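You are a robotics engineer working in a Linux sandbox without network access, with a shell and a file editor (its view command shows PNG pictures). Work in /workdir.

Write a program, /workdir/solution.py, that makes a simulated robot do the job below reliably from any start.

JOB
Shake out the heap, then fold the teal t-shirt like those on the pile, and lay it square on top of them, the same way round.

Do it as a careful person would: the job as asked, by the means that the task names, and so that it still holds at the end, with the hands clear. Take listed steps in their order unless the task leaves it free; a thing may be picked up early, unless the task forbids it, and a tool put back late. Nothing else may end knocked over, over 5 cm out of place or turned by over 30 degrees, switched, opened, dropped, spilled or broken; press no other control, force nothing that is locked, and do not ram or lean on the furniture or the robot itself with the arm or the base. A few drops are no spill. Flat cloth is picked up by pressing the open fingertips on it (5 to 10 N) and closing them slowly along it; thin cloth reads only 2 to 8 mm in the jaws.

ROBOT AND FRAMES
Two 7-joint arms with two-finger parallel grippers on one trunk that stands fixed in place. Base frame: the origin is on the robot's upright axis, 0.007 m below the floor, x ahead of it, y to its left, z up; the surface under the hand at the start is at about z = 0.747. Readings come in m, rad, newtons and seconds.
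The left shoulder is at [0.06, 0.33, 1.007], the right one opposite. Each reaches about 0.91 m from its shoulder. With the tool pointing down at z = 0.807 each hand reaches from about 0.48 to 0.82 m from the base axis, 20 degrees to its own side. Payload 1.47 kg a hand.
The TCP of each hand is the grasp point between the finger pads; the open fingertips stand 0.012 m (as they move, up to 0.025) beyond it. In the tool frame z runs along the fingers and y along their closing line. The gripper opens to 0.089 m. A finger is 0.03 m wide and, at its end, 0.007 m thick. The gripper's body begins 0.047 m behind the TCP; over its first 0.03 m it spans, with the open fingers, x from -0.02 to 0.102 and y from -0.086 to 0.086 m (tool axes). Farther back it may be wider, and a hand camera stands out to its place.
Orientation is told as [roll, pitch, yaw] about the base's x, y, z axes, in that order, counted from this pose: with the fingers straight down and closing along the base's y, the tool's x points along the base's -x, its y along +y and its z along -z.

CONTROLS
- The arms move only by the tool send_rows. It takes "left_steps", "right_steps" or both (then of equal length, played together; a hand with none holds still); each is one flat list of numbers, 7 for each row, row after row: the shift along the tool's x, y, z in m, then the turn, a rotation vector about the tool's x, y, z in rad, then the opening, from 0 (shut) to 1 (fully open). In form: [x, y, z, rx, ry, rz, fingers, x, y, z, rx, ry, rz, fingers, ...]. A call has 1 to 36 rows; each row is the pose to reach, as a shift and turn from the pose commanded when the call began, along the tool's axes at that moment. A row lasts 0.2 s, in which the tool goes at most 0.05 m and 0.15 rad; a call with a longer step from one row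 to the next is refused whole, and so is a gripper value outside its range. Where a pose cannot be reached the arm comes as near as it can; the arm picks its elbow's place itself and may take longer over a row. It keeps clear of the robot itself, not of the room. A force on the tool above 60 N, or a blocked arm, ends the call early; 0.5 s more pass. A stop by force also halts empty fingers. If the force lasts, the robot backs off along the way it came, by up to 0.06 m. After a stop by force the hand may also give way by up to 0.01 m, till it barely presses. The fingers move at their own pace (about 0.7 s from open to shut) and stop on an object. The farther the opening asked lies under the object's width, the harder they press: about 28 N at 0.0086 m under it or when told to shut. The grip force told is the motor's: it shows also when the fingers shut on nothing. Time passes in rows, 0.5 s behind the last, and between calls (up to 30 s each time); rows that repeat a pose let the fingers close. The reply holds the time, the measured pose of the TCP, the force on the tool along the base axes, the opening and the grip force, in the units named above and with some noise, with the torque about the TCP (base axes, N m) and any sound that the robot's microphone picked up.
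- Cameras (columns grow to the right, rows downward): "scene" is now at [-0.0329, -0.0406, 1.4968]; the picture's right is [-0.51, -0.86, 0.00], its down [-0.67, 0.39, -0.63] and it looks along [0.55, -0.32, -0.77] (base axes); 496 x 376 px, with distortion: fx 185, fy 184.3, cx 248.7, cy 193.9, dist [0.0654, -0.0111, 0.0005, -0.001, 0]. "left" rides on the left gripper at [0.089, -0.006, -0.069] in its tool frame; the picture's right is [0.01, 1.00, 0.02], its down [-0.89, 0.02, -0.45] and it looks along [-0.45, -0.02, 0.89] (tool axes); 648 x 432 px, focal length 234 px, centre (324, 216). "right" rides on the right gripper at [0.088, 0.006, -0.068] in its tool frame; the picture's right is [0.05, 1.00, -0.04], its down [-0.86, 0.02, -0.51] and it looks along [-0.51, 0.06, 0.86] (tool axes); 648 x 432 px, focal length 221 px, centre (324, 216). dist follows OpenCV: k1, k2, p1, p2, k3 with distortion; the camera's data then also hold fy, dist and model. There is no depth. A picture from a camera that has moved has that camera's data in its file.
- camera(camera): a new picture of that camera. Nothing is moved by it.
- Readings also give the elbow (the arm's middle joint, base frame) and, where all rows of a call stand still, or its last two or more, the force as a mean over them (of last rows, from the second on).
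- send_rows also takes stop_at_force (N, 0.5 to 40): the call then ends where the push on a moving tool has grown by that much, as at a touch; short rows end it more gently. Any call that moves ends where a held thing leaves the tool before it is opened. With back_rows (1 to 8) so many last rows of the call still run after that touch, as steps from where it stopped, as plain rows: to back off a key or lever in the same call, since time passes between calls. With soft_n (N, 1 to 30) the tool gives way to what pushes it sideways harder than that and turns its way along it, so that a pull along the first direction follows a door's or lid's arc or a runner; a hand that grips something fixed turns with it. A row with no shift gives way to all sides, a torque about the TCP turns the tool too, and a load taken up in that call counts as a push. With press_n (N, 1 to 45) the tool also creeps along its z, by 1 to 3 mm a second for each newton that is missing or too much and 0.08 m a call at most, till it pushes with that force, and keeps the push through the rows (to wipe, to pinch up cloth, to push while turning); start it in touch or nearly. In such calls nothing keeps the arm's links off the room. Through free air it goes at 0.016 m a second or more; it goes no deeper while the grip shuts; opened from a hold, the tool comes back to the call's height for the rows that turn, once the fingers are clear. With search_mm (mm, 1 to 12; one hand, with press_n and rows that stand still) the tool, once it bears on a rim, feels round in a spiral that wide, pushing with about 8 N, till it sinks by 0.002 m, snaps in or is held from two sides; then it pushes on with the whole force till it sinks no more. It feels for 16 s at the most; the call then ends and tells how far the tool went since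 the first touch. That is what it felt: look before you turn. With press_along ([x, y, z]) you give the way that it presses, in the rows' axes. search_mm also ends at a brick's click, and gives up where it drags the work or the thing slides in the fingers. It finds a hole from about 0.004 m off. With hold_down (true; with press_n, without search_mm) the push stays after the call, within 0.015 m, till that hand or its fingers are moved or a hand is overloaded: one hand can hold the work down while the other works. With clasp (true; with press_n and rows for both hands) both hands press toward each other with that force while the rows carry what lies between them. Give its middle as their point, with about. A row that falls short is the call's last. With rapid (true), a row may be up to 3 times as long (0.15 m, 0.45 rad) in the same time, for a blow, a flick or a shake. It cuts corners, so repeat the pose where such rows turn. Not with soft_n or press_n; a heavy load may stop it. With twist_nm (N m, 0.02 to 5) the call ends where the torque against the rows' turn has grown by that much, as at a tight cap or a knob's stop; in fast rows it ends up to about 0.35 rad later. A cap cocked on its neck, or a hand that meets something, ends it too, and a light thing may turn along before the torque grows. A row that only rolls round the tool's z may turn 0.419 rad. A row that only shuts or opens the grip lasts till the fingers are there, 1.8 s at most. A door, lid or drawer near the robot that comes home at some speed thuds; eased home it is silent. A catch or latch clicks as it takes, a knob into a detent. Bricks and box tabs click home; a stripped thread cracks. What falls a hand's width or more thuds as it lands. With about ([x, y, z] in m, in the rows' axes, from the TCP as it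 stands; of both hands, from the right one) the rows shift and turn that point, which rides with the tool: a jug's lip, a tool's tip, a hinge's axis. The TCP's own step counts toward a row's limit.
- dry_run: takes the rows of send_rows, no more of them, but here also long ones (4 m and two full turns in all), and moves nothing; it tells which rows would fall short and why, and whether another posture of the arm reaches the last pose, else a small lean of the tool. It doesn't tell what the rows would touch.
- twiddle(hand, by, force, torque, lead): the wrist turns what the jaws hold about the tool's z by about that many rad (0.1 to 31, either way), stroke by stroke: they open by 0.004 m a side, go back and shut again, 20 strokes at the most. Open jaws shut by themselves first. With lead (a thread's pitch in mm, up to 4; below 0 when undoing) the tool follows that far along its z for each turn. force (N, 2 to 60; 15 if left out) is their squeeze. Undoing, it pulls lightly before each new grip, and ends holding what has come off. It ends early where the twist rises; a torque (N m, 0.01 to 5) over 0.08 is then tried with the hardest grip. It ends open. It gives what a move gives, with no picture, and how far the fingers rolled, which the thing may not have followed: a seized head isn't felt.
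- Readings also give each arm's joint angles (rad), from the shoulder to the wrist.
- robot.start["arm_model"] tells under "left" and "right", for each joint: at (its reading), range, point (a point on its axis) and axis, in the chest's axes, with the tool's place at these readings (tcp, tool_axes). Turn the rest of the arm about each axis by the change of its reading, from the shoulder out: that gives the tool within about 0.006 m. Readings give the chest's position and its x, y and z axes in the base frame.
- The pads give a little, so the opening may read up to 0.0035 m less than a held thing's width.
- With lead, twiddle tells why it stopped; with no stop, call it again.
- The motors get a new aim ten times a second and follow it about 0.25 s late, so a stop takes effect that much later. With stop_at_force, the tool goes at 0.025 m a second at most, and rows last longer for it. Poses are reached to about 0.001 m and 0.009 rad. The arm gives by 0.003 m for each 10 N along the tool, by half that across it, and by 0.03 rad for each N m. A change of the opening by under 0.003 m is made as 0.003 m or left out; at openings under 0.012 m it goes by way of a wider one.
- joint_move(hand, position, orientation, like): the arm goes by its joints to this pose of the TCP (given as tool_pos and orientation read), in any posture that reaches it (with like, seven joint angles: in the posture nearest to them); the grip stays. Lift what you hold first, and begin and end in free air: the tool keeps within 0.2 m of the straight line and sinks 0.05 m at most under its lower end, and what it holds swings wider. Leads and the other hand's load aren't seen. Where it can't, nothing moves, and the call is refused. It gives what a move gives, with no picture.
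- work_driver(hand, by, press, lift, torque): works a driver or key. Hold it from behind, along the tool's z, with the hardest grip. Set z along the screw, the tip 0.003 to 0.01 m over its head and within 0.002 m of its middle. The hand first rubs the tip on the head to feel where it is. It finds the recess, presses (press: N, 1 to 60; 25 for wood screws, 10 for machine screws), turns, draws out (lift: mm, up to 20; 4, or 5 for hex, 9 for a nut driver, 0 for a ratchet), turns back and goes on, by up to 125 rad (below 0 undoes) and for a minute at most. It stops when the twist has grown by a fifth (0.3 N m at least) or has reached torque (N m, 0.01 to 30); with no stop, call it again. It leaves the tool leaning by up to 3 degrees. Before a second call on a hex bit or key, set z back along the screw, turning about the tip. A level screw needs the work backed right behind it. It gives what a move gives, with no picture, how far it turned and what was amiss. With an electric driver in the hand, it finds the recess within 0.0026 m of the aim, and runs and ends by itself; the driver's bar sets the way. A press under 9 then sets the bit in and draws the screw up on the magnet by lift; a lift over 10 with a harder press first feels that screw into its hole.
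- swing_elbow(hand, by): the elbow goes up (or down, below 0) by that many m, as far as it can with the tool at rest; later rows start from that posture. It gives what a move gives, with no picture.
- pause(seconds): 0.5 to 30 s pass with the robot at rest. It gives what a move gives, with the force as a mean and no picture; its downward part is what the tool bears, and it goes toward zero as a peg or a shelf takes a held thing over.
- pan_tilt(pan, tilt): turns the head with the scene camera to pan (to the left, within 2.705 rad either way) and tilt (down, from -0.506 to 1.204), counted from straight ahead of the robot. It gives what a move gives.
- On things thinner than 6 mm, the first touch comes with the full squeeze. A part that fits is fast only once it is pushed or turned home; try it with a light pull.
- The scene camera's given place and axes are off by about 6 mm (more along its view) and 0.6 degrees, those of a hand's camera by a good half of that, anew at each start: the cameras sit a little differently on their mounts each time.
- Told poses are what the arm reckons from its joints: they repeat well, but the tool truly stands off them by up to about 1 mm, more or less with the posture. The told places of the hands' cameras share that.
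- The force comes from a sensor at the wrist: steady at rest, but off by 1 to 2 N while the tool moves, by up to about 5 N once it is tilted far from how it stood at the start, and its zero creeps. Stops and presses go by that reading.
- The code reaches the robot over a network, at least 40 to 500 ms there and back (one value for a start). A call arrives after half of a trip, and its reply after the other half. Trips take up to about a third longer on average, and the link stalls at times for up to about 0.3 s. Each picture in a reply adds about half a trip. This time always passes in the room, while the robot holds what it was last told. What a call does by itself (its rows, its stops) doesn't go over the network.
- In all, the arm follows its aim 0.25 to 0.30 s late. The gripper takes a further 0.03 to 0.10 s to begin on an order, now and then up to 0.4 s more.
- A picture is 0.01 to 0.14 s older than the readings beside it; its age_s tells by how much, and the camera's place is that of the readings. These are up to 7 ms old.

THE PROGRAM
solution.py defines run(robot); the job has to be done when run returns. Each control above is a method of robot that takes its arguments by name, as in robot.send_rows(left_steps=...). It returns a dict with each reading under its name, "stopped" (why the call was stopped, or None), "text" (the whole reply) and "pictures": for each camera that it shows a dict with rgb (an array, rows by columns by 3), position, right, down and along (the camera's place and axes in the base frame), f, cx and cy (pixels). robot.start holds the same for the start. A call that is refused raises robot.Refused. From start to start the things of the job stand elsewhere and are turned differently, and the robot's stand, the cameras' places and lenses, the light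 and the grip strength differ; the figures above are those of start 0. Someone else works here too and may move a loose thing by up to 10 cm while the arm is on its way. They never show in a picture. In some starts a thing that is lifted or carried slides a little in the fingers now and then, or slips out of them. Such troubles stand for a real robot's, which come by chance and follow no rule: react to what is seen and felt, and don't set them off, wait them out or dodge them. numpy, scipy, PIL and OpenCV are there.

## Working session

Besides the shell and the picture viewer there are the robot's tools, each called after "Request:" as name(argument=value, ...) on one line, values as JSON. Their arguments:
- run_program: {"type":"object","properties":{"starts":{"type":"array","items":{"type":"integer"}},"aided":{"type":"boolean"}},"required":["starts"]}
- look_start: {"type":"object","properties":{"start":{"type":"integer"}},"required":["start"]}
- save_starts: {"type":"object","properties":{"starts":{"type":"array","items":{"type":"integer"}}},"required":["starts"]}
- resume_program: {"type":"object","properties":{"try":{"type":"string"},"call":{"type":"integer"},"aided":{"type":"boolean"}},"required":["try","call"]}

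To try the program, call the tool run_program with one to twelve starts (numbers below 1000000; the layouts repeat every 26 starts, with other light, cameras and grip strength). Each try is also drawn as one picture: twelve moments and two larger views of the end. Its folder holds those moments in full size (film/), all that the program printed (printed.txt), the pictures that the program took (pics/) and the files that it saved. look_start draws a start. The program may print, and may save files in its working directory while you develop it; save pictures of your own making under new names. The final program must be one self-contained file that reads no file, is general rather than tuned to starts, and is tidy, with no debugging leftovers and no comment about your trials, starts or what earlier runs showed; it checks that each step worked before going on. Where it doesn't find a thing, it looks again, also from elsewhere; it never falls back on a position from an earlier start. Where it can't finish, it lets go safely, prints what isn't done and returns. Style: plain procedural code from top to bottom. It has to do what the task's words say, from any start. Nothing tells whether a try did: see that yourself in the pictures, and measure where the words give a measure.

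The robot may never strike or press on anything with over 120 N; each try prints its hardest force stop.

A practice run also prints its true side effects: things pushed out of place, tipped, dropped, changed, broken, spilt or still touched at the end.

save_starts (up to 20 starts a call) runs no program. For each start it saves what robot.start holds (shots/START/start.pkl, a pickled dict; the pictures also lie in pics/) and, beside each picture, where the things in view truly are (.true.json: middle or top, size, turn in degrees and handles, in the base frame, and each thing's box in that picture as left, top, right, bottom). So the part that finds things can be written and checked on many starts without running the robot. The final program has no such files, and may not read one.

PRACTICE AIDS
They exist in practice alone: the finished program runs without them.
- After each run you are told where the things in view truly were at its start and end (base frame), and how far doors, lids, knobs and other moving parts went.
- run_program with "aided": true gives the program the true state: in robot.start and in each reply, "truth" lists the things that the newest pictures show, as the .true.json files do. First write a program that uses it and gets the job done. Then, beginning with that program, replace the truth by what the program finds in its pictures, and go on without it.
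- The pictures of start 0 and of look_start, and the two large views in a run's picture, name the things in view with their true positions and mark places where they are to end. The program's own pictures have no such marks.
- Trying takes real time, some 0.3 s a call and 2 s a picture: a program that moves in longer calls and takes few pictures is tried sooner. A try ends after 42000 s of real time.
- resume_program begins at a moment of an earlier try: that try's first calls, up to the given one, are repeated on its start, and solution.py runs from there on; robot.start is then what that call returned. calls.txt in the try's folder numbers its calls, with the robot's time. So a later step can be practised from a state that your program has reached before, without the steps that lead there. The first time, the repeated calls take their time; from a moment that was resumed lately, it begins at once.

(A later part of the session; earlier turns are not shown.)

View /workdir/view/a.png

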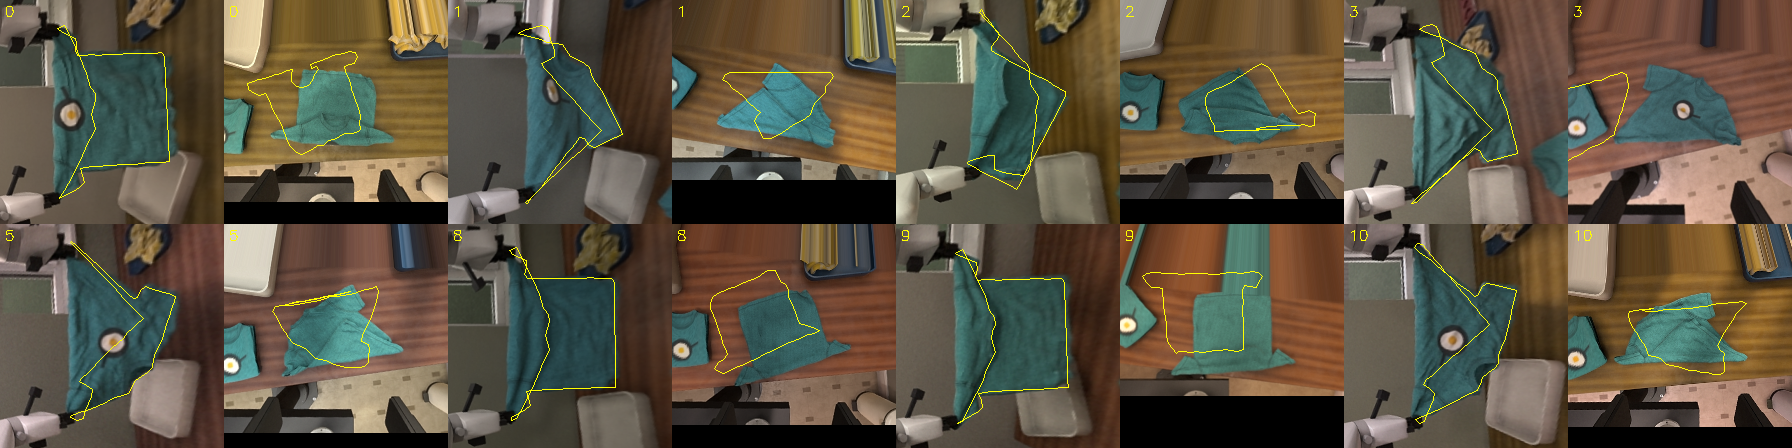

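```bash
cd /workdir && ls && cat build.sh && wc -l src/*.py dev/*.py && cat src/00* src/10_motion.py
```

```text
build.sh
dev
pics
runs
shots
solution.py
src
start0
view
#!/bin/bash
# ./build.sh [extra files]  -> solution.py with logging ; ./build.sh final -> clean
cd /workdir
if [ "$1" = final ]; then cat src/*.py | grep -v '#D$' > solution.py; else cat src/*.py "$@" dev/debug.py > solution.py; fi
python3 -c "exec(open('solution.py').read())" && wc -l solution.py
  162 src/10_motion.py
  292 src/20_vision.py
   69 src/25_fit.py
  327 src/30_unfold.py
   77 src/40_fold.py
   13 src/90_run.py
   17 dev/a.py
   50 dev/debug.py
   20 dev/e1.py
   67 dev/e2.py
   15 dev/e3.py
   56 dev/e4.py
   14 dev/ed.py
   64 dev/lib0.py
   17 dev/show.py
   19 dev/t_fit.py
   17 dev/t_survey.py
   38 dev/util.py
    5 dev/variant.py
 1339 total
"""Shake out a heaped t-shirt, fold it like those on the pile and lay it on top of them."""
from types import SimpleNamespace

import cv2
import numpy as np
from scipy import ndimage, optimize
from scipy.spatial import cKDTree
from scipy.spatial.transform import Rotation

HANDS = ("left", "right")
SHOULDER = {"left": np.array([0.06, 0.33, 1.007]), "right": np.array([0.06, -0.33, 1.007])}
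WRIST_REACH, WRIST_OFFSET, HAND_LENGTH = 0.649, 0.076, 0.247
FULL_GAP = 0.089
NOMINAL_TABLE = 0.747
PILE_HEIGHT = 0.036
FINGERS_DOWN = np.diag([1.0, -1.0, -1.0])
REST = {"left": (0.40, 0.25, 1.12), "right": (0.42, -0.50, 1.15)}


class Unfinished(Exception):
    """The job cannot go on."""


# ---------------------------------------------------------------- geometry

def unit(v):
    return np.asarray(v, float) / max(np.linalg.norm(v), 1e-9)


def heading(v):
    return float(np.arctan2(v[1], v[0]))


def ray(angle):
    return np.array([np.cos(angle), np.sin(angle)])


def left_of(v):
    return np.array([-v[1], v[0]])


def wrap(angle, period=2 * np.pi):
    return (angle + period / 2) % period - period / 2


def turned(points, angle):
    c, s = np.cos(angle), np.sin(angle)
    return np.asarray(points) @ np.array([[c, s], [-s, c]])


# ---------------------------------------------------------------- arm motion
# A pose is [x, y, z, yaw, tilt about x, tilt about y, finger gap]; yaw is the heading of the tool's x.

def axes(pose):
    tilt = Rotation.from_rotvec([pose[4], pose[5], 0])
    return (tilt * Rotation.from_euler("z", pose[3])).as_matrix() @ FINGERS_DOWN


def where(job, hand):
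    measured = Rotation.from_euler("xyz", job.reply[hand + "_orientation"]).as_matrix() @ np.diag([-1.0, 1, -1])
    tilt = unit(np.cross([0, 0, -1], measured[:, 2])) * np.arccos(np.clip(-measured[2, 2], -1, 1))
    yaw = heading(Rotation.from_rotvec(-tilt).apply(measured[:, 0]))
    yaw = job.yaw[hand] + wrap(yaw - job.yaw[hand])
    return np.array([*job.reply[hand + "_tool_pos"], yaw, *tilt[:2], job.gap[hand]])


def spare_reach(hand, point, lean, tilt):
    """How far the arm is from being stretched, with the fingers tilted toward the direction `lean`."""
    tilt = np.asarray(tilt, float)[..., None]
    along = np.sin(tilt) * np.array([*lean, 0]) + np.cos(tilt) * np.array([0, 0, -1])
    wrist = np.asarray(point) - HAND_LENGTH * along - SHOULDER[hand]
    axial = (wrist * along).sum(-1)
    radial = np.sqrt(np.maximum((wrist ** 2).sum(-1) - axial ** 2, 0))
    return WRIST_REACH - np.hypot(axial, radial - WRIST_OFFSET)


def pose_at(hand, point, yaw, gap, level=False, tilt=None):
    """The pose at a point, tilted no more than the reach needs; `level` keeps both fingertips equally high."""
    lean = unit(np.asarray(point[:2]) - SHOULDER[hand][:2])
    if level or tilt is not None:
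        lean = ray(yaw) * (1 if tilt is not None or ray(yaw) @ lean > 0 else -1)
    if tilt is None:
        tilts = np.linspace(0, 1.3, 40)
        tilt = tilts[np.argmax(np.minimum(spare_reach(hand, point, lean, tilts), 0.02) - 0.01 * tilts)]
    return np.array([*point, yaw, *(-tilt * left_of(lean)), gap])


def easy_yaw(hand, point, yaw):
    """Of the two yaws with the same closing line, the one in the middle of the wrist's range."""
    outward = heading(np.asarray(point[:2]) - SHOULDER[hand][:2])
    return outward + wrap(yaw - outward, np.pi)


def changed(pose, shift=(0, 0, 0), gap=None):
    return np.array([*(pose[:3] + shift), *pose[3:6], pose[6] if gap is None else gap])


def play(job, paths, **options):
    """Send one pose per row; tells whether all rows were played."""
    count = len(next(iter(paths.values())))
    for first in range(0, count, 36):
        steps = {}
        for hand, path in paths.items():
            here = where(job, hand)
            frame = axes(here)
            steps[hand + "_steps"] = [
                float(value) for pose in path[first:first + 36] for value in (
                    *(frame.T @ (pose[:3] - here[:3])),
                    *Rotation.from_matrix(frame.T @ axes(pose)).as_rotvec(),
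                    np.clip(pose[6] / FULL_GAP, 0, 1))]
        job.reply = job.robot.send_rows(**steps, **options)
        cut = bool(job.reply["stopped"]) or "out of reach" in job.reply["text"]
        for hand, path in paths.items():
            rows = np.array(path[first:first + 36])
            last = np.argmin(np.linalg.norm(rows[:, :3] - job.reply[hand + "_tool_pos"], axis=1)) if cut else -1
            job.yaw[hand], job.gap[hand] = rows[last, 3], rows[last, 6]
            if cut:
                job.gap[hand] = 0 if job.reply[hand + "_grasp_force"] > 10 else job.reply[hand + "_finger_gap"]
        log_move(job, paths, options)  #D
        if cut:
            return False
    return True


def glide(job, routes, step=0.045, **options):
    """Move through waypoints, the hands in step with each other, starting and ending softly."""
    routes = {hand: np.array([where(job, hand), *route]) for hand, route in routes.items()}
    legs = np.array([np.diff(route, axis=0) for route in routes.values()])
    rows = np.max([np.linalg.norm(legs[..., :3], axis=2) / step,
                   (np.abs(legs[..., 3]) + np.linalg.norm(legs[..., 4:6], axis=2)) / 0.14,
                   np.abs(legs[..., 6]) / 0.025], axis=(0, 1))
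    marks = np.concatenate([[0], np.cumsum(np.maximum(np.ceil(rows), 1))])
    times = np.unique([0.4, *np.arange(1, marks[-1] + 1), marks[-1] - 0.4])
    paths = {hand: np.array([np.interp(times, marks, column) for column in route.T]).T
             for hand, route in routes.items()}
    return play(job, paths, **options)


def unwind(job, hand):
    """Bring an empty hand to its resting place, elbow up and wrist in the middle of its range."""
    outward = heading(np.array(REST[hand]) - SHOULDER[hand])
    posture = [outward if hand == "right" else -outward, -0.4, 0, 2.0, 0, 1.5, 0]
    job.reply = job.robot.joint_move(hand=hand, position=list(REST[hand]),
                                     orientation=[0.0, 0.0, float(wrap(np.pi + outward))], like=posture)
    job.yaw[hand] = outward
    log_move(job, {hand: [where(job, hand)]}, {"joint": 1})  #D


def tip_drop(pose):
    """How far the lowest corner of the fingertips lies under the TCP."""
    length = np.interp(pose[6], [0, 0.022, 0.044, 0.067, 0.089], [0.0255, 0.0265, 0.025, 0.021, 0.0135])
    tilt = np.hypot(pose[4], pose[5])
    return length * np.cos(tilt) + 0.012 * np.sin(tilt)


def tips_at(pose, height):
    return changed(pose, (0, 0, height + tip_drop(pose) - pose[2]))


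def holds(job, hand):
    return job.gap[hand] == 0 and job.reply[hand + "_finger_gap"] > 0.0009
cat: 'src/00*': No such file or directory
```

```bash
cd /workdir && cat src/20_vision.py src/25_fit.py
```

```text
# ---------------------------------------------------------------- seeing
# Pictures are redrawn onto a map of the table, whose columns run along x and whose rows run along y.

CELL = 0.002
MAP_ORIGIN = np.array([0.10, -1.15])
MAP_SHAPE = (800, 500)


def to_cells(points):
    return (np.asarray(points) - MAP_ORIGIN) / CELL


def from_cells(cells):
    return np.asarray(cells) * CELL + MAP_ORIGIN


def map_points():
    return from_cells(np.dstack(np.meshgrid(np.arange(MAP_SHAPE[1]), np.arange(MAP_SHAPE[0]))))


def points_of(mask):
    return from_cells(np.argwhere(mask)[:, ::-1])


def sample(field, points):
    cells = np.rint(to_cells(points)).astype(int)
    return field[np.clip(cells[..., 1], 0, MAP_SHAPE[0] - 1), np.clip(cells[..., 0], 0, MAP_SHAPE[1] - 1)]


def depth_in(mask):
    return cv2.distanceTransform(np.pad(mask, 1).astype(np.uint8), cv2.DIST_L2, 5)[1:-1, 1:-1] * CELL


def distance_to(mask):
    return np.minimum(cv2.distanceTransform((~mask).astype(np.uint8), cv2.DIST_L2, 5), 1e4) * CELL


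def grown(mask, radius):
    return distance_to(mask) <= radius


def opened(mask, radius):
    return grown(depth_in(mask) > radius, radius) & mask


def area(mask):
    return mask.sum() * CELL ** 2


def pieces(mask, least=0.0):
    """The connected parts of a mask, largest first."""
    count, labels, stats, _ = cv2.connectedComponentsWithStats(mask.astype(np.uint8))
    order = sorted(range(1, count), key=lambda k: -stats[k, cv2.CC_STAT_AREA])
    return [labels == k for k in order if stats[k, cv2.CC_STAT_AREA] * CELL ** 2 > least]


def outline(mask):
    contours = cv2.findContours(mask.astype(np.uint8), cv2.RETR_EXTERNAL, cv2.CHAIN_APPROX_NONE)[0]
    return from_cells(max(contours, key=len)[:, 0])


def filled(polygon):
    corners = np.rint(to_cells(polygon)).astype(np.int32)
    return cv2.fillPoly(np.zeros(MAP_SHAPE, np.uint8), [corners], 1) > 0


def hull(mask):
    return filled(cv2.convexHull(points_of(mask).astype(np.float32))[:, 0])


def pixels(picture, points):
    offset = np.asarray(points) - picture["position"]
    depth = np.maximum(offset @ picture["along"], 1e-3)
    x, y = offset @ picture["right"] / depth, offset @ picture["down"] / depth
    k1, k2 = picture.get("dist", (0, 0))[:2]
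    square = np.minimum(x * x + y * y, 3)
    bulge = 1 + k1 * square + k2 * square ** 2
    return np.stack([picture["cx"] + picture["f"] * x * bulge,
                     picture["cy"] + picture.get("fy", picture["f"]) * y * bulge], -1).astype(np.float32)


def unhidden(picture, pose):
    """The pixels of a hand's picture that its own gripper does not cover."""
    clear = np.ones(picture["rgb"].shape[:2], np.uint8)
    clear[int(picture["cy"] + 0.62 * picture["f"]):] = 0
    half = pose[6] / 2
    for side in (-1, 1):
        finger = np.array([(x, side * y, z) for x in (-0.02, 0.02) for y, z in (
            (half - 0.005, 0.02), (half + 0.013, 0.02), (half - 0.005, -0.05), (half + 0.04, -0.05))])
        shape = cv2.convexHull(pixels(picture, pose[:3] + finger @ axes(pose).T))
        cv2.fillConvexPoly(clear, shape.astype(np.int32), 0)
    return clear


def redraw(picture, points):
    """The picture's colours at a grid of points in the room, and which of them it shows."""
    spots = pixels(picture, points)
    clear = picture.get("clear", np.ones(picture["rgb"].shape[:2], np.uint8))
    colours = cv2.remap(np.ascontiguousarray(picture["rgb"]), spots, None, cv2.INTER_LINEAR,
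                        borderMode=cv2.BORDER_REPLICATE)
    return colours.astype(np.float32), cv2.remap(clear, spots, None, cv2.INTER_NEAREST) > 0


def from_above(picture, height):
    return redraw(picture, np.dstack([map_points(), np.full(MAP_SHAPE, height)]))


def teal(colours, level=0.03):
    red, green, blue = np.moveaxis(cv2.GaussianBlur(colours, (0, 0), 0.8), -1, 0)
    total = red + green + blue + 10
    return ((green - red) / total > level) & (blue > red) & (blue - red < 1.8 * (green - red))


def blueness(colours, mask):
    red, green, blue = np.median(colours[mask], axis=0)
    return (blue - red) / max(green - red, 1)


def print_in(colours, cloth):
    """The light part of the chest print, where the cloth shows it."""
    plain = np.median(colours[cloth], axis=0)
    light = (depth_in(cloth) > 0.006) & (colours[..., 0] > 1.15 * plain[1]) & (colours[..., 1] > 1.15 * plain[1])
    return opened(light, 0.003)


def bare_table(colours, seen, cloth):
    """The stretch of table top round the cloth, up to the sharp edges of other things and of the table."""
    smooth = cv2.GaussianBlur(colours, (0, 0), 2.2) + 12
    shares = smooth / smooth.sum(2, keepdims=True)
    light = np.log(smooth.sum(2))
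    tint = np.sqrt(sum((slope ** 2).sum(2) for slope in np.gradient(shares, axis=(0, 1))))
    slopes = np.dstack(np.gradient(light))
    around = grown(cloth, 0.08) & ~grown(cloth, 0.02) & seen
    plain = slopes[around & (tint < 2 * np.median(tint[around]))]
    spread, directions = np.linalg.eigh(np.cov(plain.T))
    shade = np.linalg.norm(slopes @ directions / np.maximum(5 * np.sqrt(spread), 0.02), axis=2)
    edges = np.zeros(MAP_SHAPE, bool)
    for piece in pieces((tint > max(0.0022, 3.5 * np.median(tint[around]))) | (shade > 1), 0.0005):
        edges |= piece
    inner = pieces(depth_in(seen & ~edges & ~cloth) > 0.02, 0.01)
    return grown(max(inner, key=lambda piece: (piece & around).sum()), 0.026) if inner else seen & False


def photo(job, hand):
    picture = dict(job.robot.camera(camera=hand)["pictures"][hand])
    picture["clear"] = unhidden(picture, changed(where(job, hand), gap=job.reply[hand + "_finger_gap"]))
    log_photo(job, hand, picture)  #D
    return picture


def camera_mount(job, hand):
    """Where a hand's camera sits in the tool's frame, and the tilt that points its clear view straight down."""
    picture, pose = job.robot.start["pictures"].get(hand) or photo(job, hand), where(job, hand)
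    lens = (picture["position"] - pose[:3]) @ axes(pose)
    top_row = (picture["along"] - picture["down"] * picture["cy"] / picture["f"]) @ axes(pose)
    aim = unit(top_row) + unit(np.array([0, 0, 0.012]) - lens)
    return lens, np.arctan2(-aim[0], aim[2])


def view_pose(job, centre, height):
    """The pose of the right hand that brings its camera over `centre`, as nearly as the arm reaches."""
    lens, tilt = job.mount
    pose = pose_at("right", [*centre, job.table + height], 0.0, FULL_GAP, tilt=tilt)
    pose[:3] -= axes(pose) @ lens
    pose[0] = max(pose[0], 0.27)
    while spare_reach("right", pose[:3], (1, 0), tilt) < 0.02:
        pose[:3] += 0.01 * unit(SHOULDER["right"] - pose[:3])
    return pose


def lifted_clear(job, hand):
    here = where(job, hand)
    return changed(here, (0, 0, max(0.0, job.table + 0.14 - here[2])))


def look(job, centre, height):
    glide(job, {"right": [lifted_clear(job, "right"), view_pose(job, centre, height)]})
    return photo(job, "right")


def shirt_in(job, picture, above=0.005):
    """The loose shirt as a picture shows it on the table, or None."""
    colours, seen = from_above(picture, job.table + above)
    pile = grown(job.pile.mask, 0.008)
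    lens = picture["position"]
    scale = (lens[2] - job.table - above) / (lens[2] - job.pile.top)
    pile = hull(pile | filled(lens[:2] + (outline(pile) - lens[:2]) * scale))
    found = pieces(opened(teal(colours) & seen & ~pile & (job.room > -0.05), 0.003), 0.001)
    if not found:
        return None
    mask = ndimage.binary_fill_holes(found[0])
    return SimpleNamespace(mask=mask, colours=colours, seen=seen & ~pile, print=print_in(colours, mask),
                           centre=points_of(mask).mean(0), whole=not (grown(mask, 0.006) & ~seen).any())


def find_shirt(job, height=0.5):
    """Look where the shirt was last, and from elsewhere if that does not show all of it."""
    places = [job.shirt_at, job.middle, job.middle + (0, -0.25), job.middle + (-0.15, 0.1)]
    shirt = None
    for _ in range(4):
        shirt = shirt_in(job, look(job, places.pop(0), height)) or shirt
        if shirt and shirt.whole:
            break
        places, height = ([shirt.centre] if shirt else []) + places, 0.58
    if not shirt:
        raise Unfinished("the t-shirt is not to be seen on the table")
    job.shirt_at = shirt.centre
    return shirt


def folded_shape(mask, printed):
    """Middle, heading toward the collar, length and width of a folded shirt that lies print up."""
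    edge = outline(mask)
    centre, _, degrees = cv2.minAreaRect(edge.astype(np.float32))
    away = centre - points_of(printed).mean(0)
    angle = max(np.radians(degrees + 90 * np.arange(4)), key=lambda a: ray(a) @ away)
    for _ in range(2):
        local = turned(edge - centre, -angle)
        sides = local[np.abs(local[:, 0]) < 0.33 * np.ptp(local[:, 0])]
        angle += np.mean([np.arctan(np.polyfit(*sides[sides[:, 1] * side > 0].T, 1)[0]) for side in (-1, 1)])
    local = turned(edge, -angle)
    low, high = np.percentile(local, [2, 98], axis=0)
    return SimpleNamespace(mask=mask, centre=turned((low + high) / 2, angle), angle=wrap(angle),
                           length=high[0] - low[0], width=high[1] - low[1])


# ---------------------------------------------------------------- the table and what is on it

def pile_likeness(colours, mask):
    box = cv2.minAreaRect(outline(mask).astype(np.float32))[1]
    return area(mask) / (box[0] * box[1]) + min(area(print_in(colours, mask)) / area(mask), 0.08) * 5


def survey(job):
    """Map the free table, the pile and the heap from several views."""
    bare, views = np.zeros(MAP_SHAPE, bool), []
    for centre in ((0.50, -0.25), (0.58, -0.50), (0.62, -0.15), (0.45, -0.45)):
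        colours, seen = from_above(look(job, centre, 0.6), job.table)
        things = [ndimage.binary_fill_holes(piece) for piece in pieces(opened(teal(colours) & seen, 0.006), 0.008)]
        things = [thing for thing in things if blueness(colours, thing) < 1.48]
        if things:
            bare |= bare_table(colours, seen, np.any(things, axis=0))
        if len(things) >= 2:
            things.sort(key=lambda thing: -pile_likeness(colours, thing))
            heap = min(things[1:], key=lambda thing: abs(blueness(colours, thing) - blueness(colours, things[0])))
            views.append((things[0], heap))
        if len(views) == 2:
            break
    if not views or not bare.any():
        raise Unfinished("the heap and the pile are not both to be seen")
    pile, heap = (np.any(masks, axis=0) for masks in zip(*views))
    job.top = hull(bare | pile | heap)
    things = opened(job.top & ~bare & ~grown(pile | heap, 0.03), 0.012)
    job.free = job.top & ~np.any([np.zeros(MAP_SHAPE, bool), *pieces(things, 0.008)], axis=0)
    job.shirt_at = points_of(heap).mean(0)
    reachable = np.linalg.norm(map_points() - SHOULDER["right"][:2], axis=2) < 0.62
    job.middle = from_cells(np.unravel_index(np.argmax(depth_in(job.free & ~pile) * reachable), MAP_SHAPE)[::-1])
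    touch_table(job, from_cells(np.unravel_index(np.argmax(depth_in(bare & ~heap) * reachable), MAP_SHAPE)[::-1]))
    find_pile(job, points_of(views[0][0]).mean(0))


def touch_table(job, spot):
    above = pose_at("right", [*spot, job.table + 0.06], 0.0, 0.04)
    glide(job, {"right": [changed(above, (0, 0, 0.12)), above]})
    if glide(job, {"right": [changed(above, (0, 0, -0.075))]}, stop_at_force=4):
        raise Unfinished("the table is not felt where it was seen")
    play(job, {"right": [where(job, "right")] * 3}, press_n=5)
    here = where(job, "right")
    job.table = here[2] - tip_drop(here) + 0.001


def find_pile(job, near):
    """Measure the pile from straight above, and note how much room is left round it."""
    top = job.table + PILE_HEIGHT
    for height in (0.36, 0.45, 0.55):
        colours, seen = from_above(look(job, near, height), top)
        things = [ndimage.binary_fill_holes(piece) for piece in pieces(opened(teal(colours) & seen, 0.006), 0.01)]
        things = [thing for thing in things if area(print_in(colours, thing)) > 0.001]
        if not things:
            continue
        mask = min(things, key=lambda thing: np.linalg.norm(points_of(thing).mean(0) - near))
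        near = points_of(mask).mean(0)
        if not (grown(mask, 0.006) & ~seen).any():
            job.pile = folded_shape(mask, print_in(colours, mask))
            job.pile.top = top
            free = job.free & ~mask
            job.room = depth_in(free) - distance_to(free)
            log_map(job, "pile", colours, [mask, free], [job.pile.centre, job.pile.centre + 0.1 * ray(job.pile.angle)])  #D
            return
    raise Unfinished("the pile is not to be seen")


# ---------------------------------------------------------------- the cut of a t-shirt
# In the shirt's own frame x runs from the hem to the collar and y across; the origin is the body's middle.

HALF_CUT = np.array([(0.202, 0), (0.215, 0.052), (0.200, 0.066), (0.172, 0.140),
                     (0.115, 0.250), (0.030, 0.207), (0.043, 0.160), (-0.215, 0.157)])
CUT = np.vstack([HALF_CUT, HALF_CUT[:0:-1] * (1, -1)])
CORNERS = {(name, side): HALF_CUT[index] * (1, side) for name, index in (("sleeve", 4), ("hem", 7)) for side in (1, -1)}
CUT_AT = from_cells(MAP_SHAPE[::-1]) / 2 + MAP_ORIGIN / 2
CUT_MASK = filled(CUT + CUT_AT)
CUT_DISTANCE = distance_to(CUT_MASK) - depth_in(CUT_MASK)
CUT_EDGE = outline(CUT_MASK)[::10] - CUT_AT


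def smooth_sample(field, points):
    return ndimage.map_coordinates(field, to_cells(points).T[::-1], order=1, mode="nearest")


def mirrored(points, crease):
    """How far points lie beyond a crease (normal's heading, offset), and their mirror images in it."""
    beyond = points @ ray(crease[0]) - crease[1]
    return beyond, points - 2 * beyond[..., None] * ray(crease[0])


def misfits(edge, outside, centre, angle, crease, read):
    """Distances between a seen outline and the cut, laid at `centre` and `angle` and folded over at `crease`."""
    centre = np.asarray(centre)[..., None, :]
    beyond, image = mirrored(edge, crease)
    layers = [read(CUT_DISTANCE, turned(points - centre, -angle) + CUT_AT) for points in (edge, image)]
    model = turned(CUT_EDGE, angle) + centre
    over, image = mirrored(model, crease)
    sticking_out = read(outside, np.where(over[..., None] > 0, image, model))
    return np.concatenate([np.maximum(beyond, np.minimum(*layers)), sticking_out], -1)


def fit_cut(shirt, creased):
    """The best match of the cut to the shirt's outline, lying open or with one crease."""
    edge = outline(shirt.mask)
    creases = [(0.0, 9.0)]
    if creased:
        normals = np.radians(np.arange(0, 360, 3))
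        offsets = edge @ ray(normals)
        rims = np.percentile(offsets, 90, axis=0)
        straight = np.exp(-((offsets - rims) / 0.015) ** 2).sum(0)
        peaks = np.flatnonzero(straight == ndimage.maximum_filter1d(straight, 11, mode="wrap"))
        creases = [(normals[k], rims[k]) for k in peaks[np.argsort(-straight[peaks])[:4]]]
    edge, outside = edge[::max(len(edge) // 80, 1)], distance_to(shirt.mask)
    shifts = np.arange(-0.14, 0.141, 0.02) if creased else np.arange(-0.04, 0.041, 0.02)
    centres = shirt.centre + np.dstack(np.meshgrid(shifts, shifts)).reshape(-1, 2)
    guesses = []
    for crease in creases:
        kept = centres[mirrored(centres, crease)[0] < 0.03]
        for angle in np.radians(np.arange(0, 360, 10)):
            cost = np.abs(misfits(edge, outside, kept, angle, crease, sample)).mean(1)
            guesses.append((cost.min(), *kept[np.argmin(cost)], angle, *(crease if creased else ())))
    fits = [optimize.least_squares(
        lambda p: misfits(edge, outside, p[:2], p[2], p[3:] if creased else creases[0], smooth_sample),
        guess[1:], loss="soft_l1", f_scale=0.005, diff_step=1e-3, max_nfev=25) for guess in sorted(guesses)[:8]]
    best = min(fits, key=lambda fit: fit.cost)
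    return SimpleNamespace(centre=best.x[:2], angle=wrap(best.x[2]), crease=best.x[3:] if creased else creases[0],
                           error=np.abs(best.fun).mean())


def placed(fit, points):
    """Where points of the cut lie on the table."""
    points = turned(points, fit.angle) + fit.centre
    over, image = mirrored(points, fit.crease)
    return np.where(over[..., None] > 0, image, points)
```

```bash
cd /workdir && cat src/30_unfold.py
```

```text
# ---------------------------------------------------------------- taking and letting go

def stretch_of(hand, points):
    return np.linalg.norm(np.asarray(points)[..., :2] - SHOULDER[hand][:2], axis=-1)


def pinch_yaw(job, hand, point, yaw):
    """The yaw nearest to the wanted one at which the hand gets down to a point without leaning far."""
    outward = easy_yaw(hand, point, heading(point - SHOULDER[hand][:2]))
    for turn in np.linspace(0, wrap(outward - yaw, np.pi), 12):
        lean = ray(yaw + turn) * np.sign(np.cos(yaw + turn - outward))
        if spare_reach(hand, [*point, job.table + 0.02], lean, np.linspace(0, 0.55, 6)).max() > 0.018:
            break
    return yaw + turn


def pinch(job, grips, gap=0.045, thick=0.012):
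    """Press the open fingertips on the cloth and close them along it; tells whether all hands hold it.

    A grip is the point between the fingers, the yaw, and the hand's sideways shift while it closes.
    """
    routes = {}
    for hand, (point, yaw, _) in grips.items():
        down = tips_at(pose_at(hand, [*point, job.table + 0.02], yaw, gap, level=True), job.table + thick)
        along = axes(down)[:, 2]
        down[:2] += along[:2] / along[2] * 0.008
        above = pose_at(hand, [*point, job.table + thick + 0.1], yaw, gap, level=True)
        routes[hand] = [lifted_clear(job, hand), above, changed(down, (0, 0, 0.02)), down]
    if not glide(job, routes):
        return False
    play(job, {hand: [changed(where(job, hand), (*(part * shift), 0), gap * (1 - part)) for part in np.linspace(0, 1, 7)]
               for hand, (_, _, shift) in grips.items()}, press_n=7)
    return all(holds(job, hand) for hand in grips)


def let_go(job, sweeps, gap=0.03):
    """Open the fingers and draw them up out of the cloth, brushing the held end flat along `sweeps`."""
    stroke = ((0, 0), (0, 0), (0.4, 0.002), (0.8, 0.008), (1, 0.03), (1, 0.07))
    play(job, {hand: [changed(where(job, hand), (*(part * np.asarray(sweep)), rise), gap) for part, rise in stroke]
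               for hand, sweep in sweeps.items()})


def park(job, hand):
    outward = heading(np.array(REST[hand]) - SHOULDER[hand])
    if np.linalg.norm(where(job, hand)[:3] - REST[hand]) > 0.01:
        if not glide(job, {hand: [lifted_clear(job, hand), pose_at(hand, REST[hand], outward, FULL_GAP)]}):
            unwind(job, hand)


def set_down(job):
    """Whatever went wrong: lower what is still held onto the free table, and clear both hands."""
    holding = [hand for hand in HANDS if holds(job, hand)]
    for hand in HANDS:
        if hand not in holding[-1:]:
            play(job, {hand: [changed(where(job, hand), gap=0.04)] * 3})
            park(job, hand)
    if holding:
        lay_rope(job, holding[-1])
        park(job, holding[-1])


def shake(job, *hands):
    poses = {hand: where(job, hand) for hand in hands}
    play(job, {hand: [changed(pose, (0, 0, -drop)) for drop in (0.08, 0.08, 0, 0, 0.08, 0.08, 0)]
               for hand, pose in poses.items()}, rapid=True)


# ---------------------------------------------------------------- shaking out

ROPE = 0.47
SHOW_AT, SHOW_HEIGHT = np.array([0.50, -0.22]), 0.56
HANG_ORIGIN = np.array([0.35, 0.0])
HOLDS = {"hem": (-0.215, 0.157), "sleeve": (0.115, 0.250), "cuff": (0.065, 0.225), "shoulder": (0.180, 0.120)}
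# Two places to hang the shirt by, whether they lie on the same side, and how far from open that leaves it.
PAIRS = [("hem", "hem", False, 0.0), ("shoulder", "shoulder", False, 0.0), ("hem", "cuff", True, 0.0),
         ("sleeve", "sleeve", False, 1.0), ("hem", "sleeve", False, 1.3)]


def tip_of(shirt, score):
    """The best point of the outline, and the direction in which the cloth runs out to it."""
    edge = outline(shirt.mask)
    tip = edge[np.argmax(score(edge))]
    cloth = points_of(shirt.mask)
    return tip, unit(tip - cloth[np.linalg.norm(cloth - tip, axis=1) < 0.04].mean(0))


def plan_rope(job):
    """A free line on the table that begins within the left hand's reach."""
    starts = map_points()[::8, ::8].reshape(-1, 2)
    best = (-np.inf,)
    for angle in -np.pi / 2 + np.linspace(-0.5, 0.6, 12):
        line = starts[:, None] + np.linspace(0, ROPE + 0.04, 9)[:, None] * ray(angle)
        room = sample(job.room, line)
        lack = np.maximum([0.09, 0.11, 0.13, 0.14, 0.14, 0.14, 0.13, 0.1, 0.08] - room, 0).sum(1)
        left, right = stretch_of("left", starts), stretch_of("right", line[:, -1])
        score = (0.05 * room.mean(1) - lack - 0.3 * np.maximum(left - 0.66, 0) - 3 * np.maximum(left - 0.76, 0)
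                 - np.maximum(right - 0.70, 0))
        best = max(best, (score.max(), angle, *starts[np.argmax(score)]))
    return np.array(best[2:]), best[1]


def lay_rope(job, hand, turn=0.0):
    """Lift what one hand holds, shake it out, and trail it onto the table with its lowest end first."""
    start, angle = plan_rope(job)
    length = ROPE if hand == "right" else 0.04
    poses = [pose_at(hand, [*(start + along * length * ray(angle)), job.table + height], angle + turn, 0)
             for along, height in ((-0.08, 0.62), (0.02, 0.50), (0.5, 0.27), (1, 0.04))]
    glide(job, {hand: [lifted_clear(job, hand), poses[0]]})
    if holds(job, hand):
        shake(job, hand)
    laid = holds(job, hand) and glide(job, {hand: poses[1:]})
    let_go(job, {hand: 0.02 * ray(angle)})
    job.shirt_at = start + ray(angle) * length / 2
    job.rope = angle if laid and hand == "right" else None


def arms_gap(left, right):
    """Seen from above, how far each hand keeps from the other arm."""
    gaps = []
    for point, end, shoulder in ((left, right, SHOULDER["right"][:2]), (right, left, SHOULDER["left"][:2])):
        arm, offset = end - shoulder, point - shoulder
        part = np.clip((arm * offset).sum(-1) / (arm * arm).sum(-1), 0, 1)
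        side = np.sign((arm[..., 0] * offset[..., 1] - arm[..., 1] * offset[..., 0]) * -shoulder[1])
        gaps.append(np.linalg.norm(offset - part[..., None] * arm, axis=-1) * np.where(part < 1, side, 1))
    return np.minimum(*gaps)


def awkwardness(job, left, right):
    """How hard it is to pinch at two points of the table at once; 1 is about the limit."""
    cost = (np.maximum(0.21 - arms_gap(left, right), 0) / 0.05) ** 2
    for hand, point in zip(HANDS, (left, right)):
        cost += (np.maximum(stretch_of(hand, point) - 0.68, 0) / 0.15) ** 4
        cost += (np.maximum(0.24 - stretch_of(hand, point), 0) / 0.05) ** 2
        cost += (np.maximum(0.045 - sample(job.room, point), 0) / 0.025) ** 2
    return cost


def open_pairs(fit):
    """The pairs of holds that lie bare in a fitted shape: (rank, left point, right point, names)."""
    def bare(name, side):
        point = np.array(HOLDS[name]) * (1, side)
        over, image = mirrored(turned(point, fit.angle) + fit.centre, fit.crease)
        covered = sample(CUT_DISTANCE, turned(image - fit.centre, -fit.angle) + CUT_AT) < 0.025
        return placed(fit, point) if not covered or abs(over) < 0.035 and name in ("hem", "sleeve") else None

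    found = []
    for first, second, same_side, rank in PAIRS:
        for side in (1, -1):
            a, b = bare(first, side), bare(second, side if same_side else -side)
            if a is not None and b is not None:
                found += [(rank, a, b, (first, second))] + [(rank, b, a, (second, first))] * (first != second)
    return found


def take_two(job, left, right):
    """Pinch the shirt at two points, the pads along the line between them."""
    line = heading(right - left)
    yaws = {hand: pinch_yaw(job, hand, point, line) for hand, point in zip(HANDS, (left, right))}
    job.twist = {hand: yaws[hand] - line for hand in HANDS}
    return pinch(job, {hand: (point, yaws[hand], np.zeros(2)) for hand, point in zip(HANDS, (left, right))})


def both_at(job, middle, angle, span, height):
    """Poses of both hands, `span` apart on a level line that runs from the left to the right one."""
    return {hand: pose_at(hand, [*(middle + side * span / 2 * ray(angle)), job.table + height],
                          angle + job.twist[hand], 0) for hand, side in zip(HANDS, (-1, 1))}


def carry(job, stations, mover=glide, **options):
    poses = [both_at(job, *station) for station in stations]
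    return mover(job, {hand: [both[hand] for both in poses] for hand in HANDS}, **options)


def both_hold(job):
    return all(holds(job, hand) for hand in HANDS)


def hand_line(job):
    left, right = (where(job, hand)[:2] for hand in HANDS)
    return (left + right) / 2, heading(right - left), np.linalg.norm(right - left)


def hanging_view(job):
    """The shirt between the hands, drawn onto the upright plane through them, the left one at HANG_ORIGIN."""
    picture = job.robot.camera(camera="scene")["pictures"]["scene"]
    log_photo(job, "scene", picture)  #D
    _, angle, span = hand_line(job)
    flat = map_points() - HANG_ORIGIN
    points = where(job, "left")[:3] + flat[..., :1] * np.array([*ray(angle), 0]) + flat[..., 1:] * np.array([0, 0, 1])
    colours, seen = redraw(picture, points)
    sight = points - picture["position"]
    behind = picture["position"] + sight * (job.pile.top - picture["position"][2]) / np.minimum(sight[..., 2:], -1e-3)
    seen &= ~sample(grown(job.pile.mask, 0.02), behind[..., :2]) & (flat[..., 1] < 0.04)
    found = pieces(opened(teal(colours, 0.09) & seen, 0.006), 0.015)
    if not found:
        return None
    top = (np.abs(flat[..., 1]) < 0.004) & hull(found[0])
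    mask = ndimage.binary_fill_holes(found[0] | top)
    return SimpleNamespace(mask=mask, colours=colours, print=print_in(colours, mask), centre=points_of(mask).mean(0))


def plan_lay(job, shape, span, pairs, ways):
    """Where the hands should end, and which way the shirt should trail from them.

    `shape` and `pairs` are given along the hands' line from its middle, and by depth under it.
    Way 1 puts the shirt beyond the hands, way -1 on the robot's side of them.
    """
    middles = map_points()[::10, ::10].reshape(-1, 2)
    middles = middles[(sample(job.room, middles) > 0) & (stretch_of("left", middles) < 1.1)]
    depth = shape[:, 1].max()
    best = (np.inf,)
    for way in ways:
        for angle in -np.pi / 2 + np.linspace(-0.8, 1.0, 19):
            def at(points):
                return middles[:, None] + turned(np.asarray(points) * (1, way), angle)

            throw = depth - (FLING_GAIN if way > 0 else -0.02)
            ends = at([(side * span / 2, out) for out in (0, throw) for side in (-1, 1)])
            cost = (np.maximum(0.03 - sample(job.room, at(shape)), 0) ** 2).mean(1) / 0.015 ** 2
            cost += (np.maximum(0.035 - sample(job.room, ends[:, :2]), 0) ** 2).sum(1) / 0.02 ** 2
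            cost += (np.maximum(0.21 - arms_gap(ends[:, ::2], ends[:, 1::2]), 0) ** 2).sum(1) / 0.03 ** 2
            for index, hand in enumerate(HANDS):
                stretch = stretch_of(hand, ends[:, index::2])
                cost += 50 * (stretch > (0.845, 0.86)).any(1) + 3 * np.maximum(stretch - 0.72, 0).sum(1)
                cost += (np.maximum(0.27 - stretch, 0) ** 2).sum(1) / 0.05 ** 2
            if pairs:
                cost += np.min([rank + np.minimum(awkwardness(job, *at([left, right]).swapaxes(0, 1)), 3)
                                for rank, left, right in pairs], axis=0)
            cost += 0.1 * (angle + np.pi / 2) ** 2
            best = min(best, (cost.min(), way, angle, *middles[np.argmin(cost)]))
    log(job, "lay plan", np.array(best))  #D
    return np.array(best[3:]), best[2], best[1]


FLING_GAIN = 0.12


def spread(job, taut, opens):
    """Lift the shirt with both hands, stretch and shake it, and lay it out on the table."""
    middle, angle, span = hand_line(job)
    level = -np.pi / 2
    carry(job, [(middle, angle, min(span, taut) - 0.02, 0.12), (SHOW_AT, level, taut - 0.03, SHOW_HEIGHT)])
    if both_hold(job):
        carry(job, [(SHOW_AT, level, taut + 0.12, SHOW_HEIGHT)], stop_at_force=1.5)
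    if both_hold(job):
        shake(job, *HANDS)
    hanging = both_hold(job) and hanging_view(job)
    if not hanging:
        return False
    span = hand_line(job)[2] - 0.015

    def from_line(points):
        return (points - HANG_ORIGIN - (span / 2, 0)) * (1, -1)

    fit = fit_cut(hanging, True)
    log_map(job, "hang", hanging.colours, [hanging.mask, hanging.print], [HANG_ORIGIN], [placed(fit, CUT_EDGE)])  #D
    log(job, "hanging: span", span, "error", fit.error, "open", area(hanging.mask) / area(CUT_MASK), "print", area(hanging.print))  #D
    shape = from_line(outline(hanging.mask)[::12])
    pairs = [(rank, from_line(left), from_line(right)) for rank, left, right, _ in open_pairs(fit)]
    ways = [1, -1]
    if opens:
        pairs, ways = [], [1 if area(hanging.print) > 0.0004 else -1]
    end, angle, way = plan_lay(job, shape, span, pairs if fit.error < 0.012 else [], ways)
    out, depth = way * left_of(ray(angle)), shape[:, 1].max()
    job.shirt_at = end + out * depth / 2

    def stations(*steps):
        return [(end + out * ahead, angle, span, height) for ahead, height in steps]

    if way > 0:
        far, high = depth - FLING_GAIN, depth + 0.07
        back = max(far - 0.3, -0.03)
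        laid = carry(job, stations((back, high))) and carry(job, stations(
            (0.7 * back + 0.3 * far, high), (0.3 * back + 0.7 * far, high), (far, high - 0.02),
            (far - 0.01, high - 0.14), (0.8 * far, max(high - 0.26, 0.1)), (0.6 * far, max(high - 0.37, 0.08)),
            (0.42 * far, 0.07), (0.26 * far, 0.05), (0.12 * far, 0.04), (0.03 * far, 0.037), (0, 0.035)), play, rapid=True)
    else:
        laid = carry(job, stations((depth + 0.03, depth + 0.08), (depth, depth), (depth / 2, depth / 2), (0, 0.035)))
    if laid:
        let_go(job, dict.fromkeys(HANDS, -0.02 * out * (way > 0)))
        park(job, "left")
    return laid


def shake_out(job):
    """Work from the heap to a shirt that lies open on its face; returns the view of it."""
    for _ in range(7):
        shirt = find_shirt(job)
        flat, fit = fit_cut(shirt, False), fit_cut(shirt, True)
        log(job, "STATE flat", flat.error, "creased", fit.error, "open", area(shirt.mask) / area(CUT_MASK), "print", area(shirt.print))  #D
        if flat.error < 0.012 and area(shirt.print) < 0.0004:
            return shirt
        rope, job.rope = job.rope, None
        options = [(rank + awkwardness(job, left, right), rank, left, right, names)
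                   for rank, left, right, names in open_pairs(fit) if fit.error < 0.009 and awkwardness(job, left, right) < 1.2]
        if options:
            _, rank, left, right, names = min(options, key=lambda option: option[0])
            points = []
            for guess, name in zip((left, right), names):
                outward = unit(guess - shirt.centre) * (0.9 if name in ("hem", "sleeve") else 0)
                tip, out = tip_of(shirt, lambda edge: edge @ outward - np.linalg.norm(edge - guess, axis=1))
                points.append(tip - (0.022 if name in ("hem", "sleeve") else 0.014) * out)
            log(job, "PAIR", names, points)  #D
            log_map(job, "pair_" + "_".join(names), shirt.colours, [shirt.mask], points, [placed(fit, CUT_EDGE)])  #D
            done = take_two(job, *points) and spread(job, np.linalg.norm(points[0] - points[1]), rank < 1)
        else:
            core = distance_to(opened(shirt.mask, 0.04))
            if rope is None:
                ends = [tip_of(shirt, lambda edge: sample(core, edge) - 2 * np.maximum(0.05 - sample(job.room, edge), 0))]
            else:
                ends = [tip_of(shirt, lambda edge: side * edge @ ray(rope)) for side in (-1, 1)]
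            points = [tip - 0.018 * out for tip, out in ends]
            length = np.linalg.norm(points[0] - points[-1])
            log(job, "ROPE", length, points)  #D
            log_map(job, "rope", shirt.colours, [shirt.mask], points)  #D
            if length > 0.41 and awkwardness(job, *points) < 1.2:
                done = take_two(job, *points) and spread(job, length, False)
            else:
                yaw = pinch_yaw(job, "right", points[0], easy_yaw("right", points[0], heading(ends[0][1])))
                done = pinch(job, {"right": (points[0], yaw, np.zeros(2))})
                if done:
                    lay_rope(job, "right", np.pi * (ray(yaw) @ ends[0][1] < 0))
        if not done:
            set_down(job)
    raise Unfinished("the t-shirt would not come to lie open")
```

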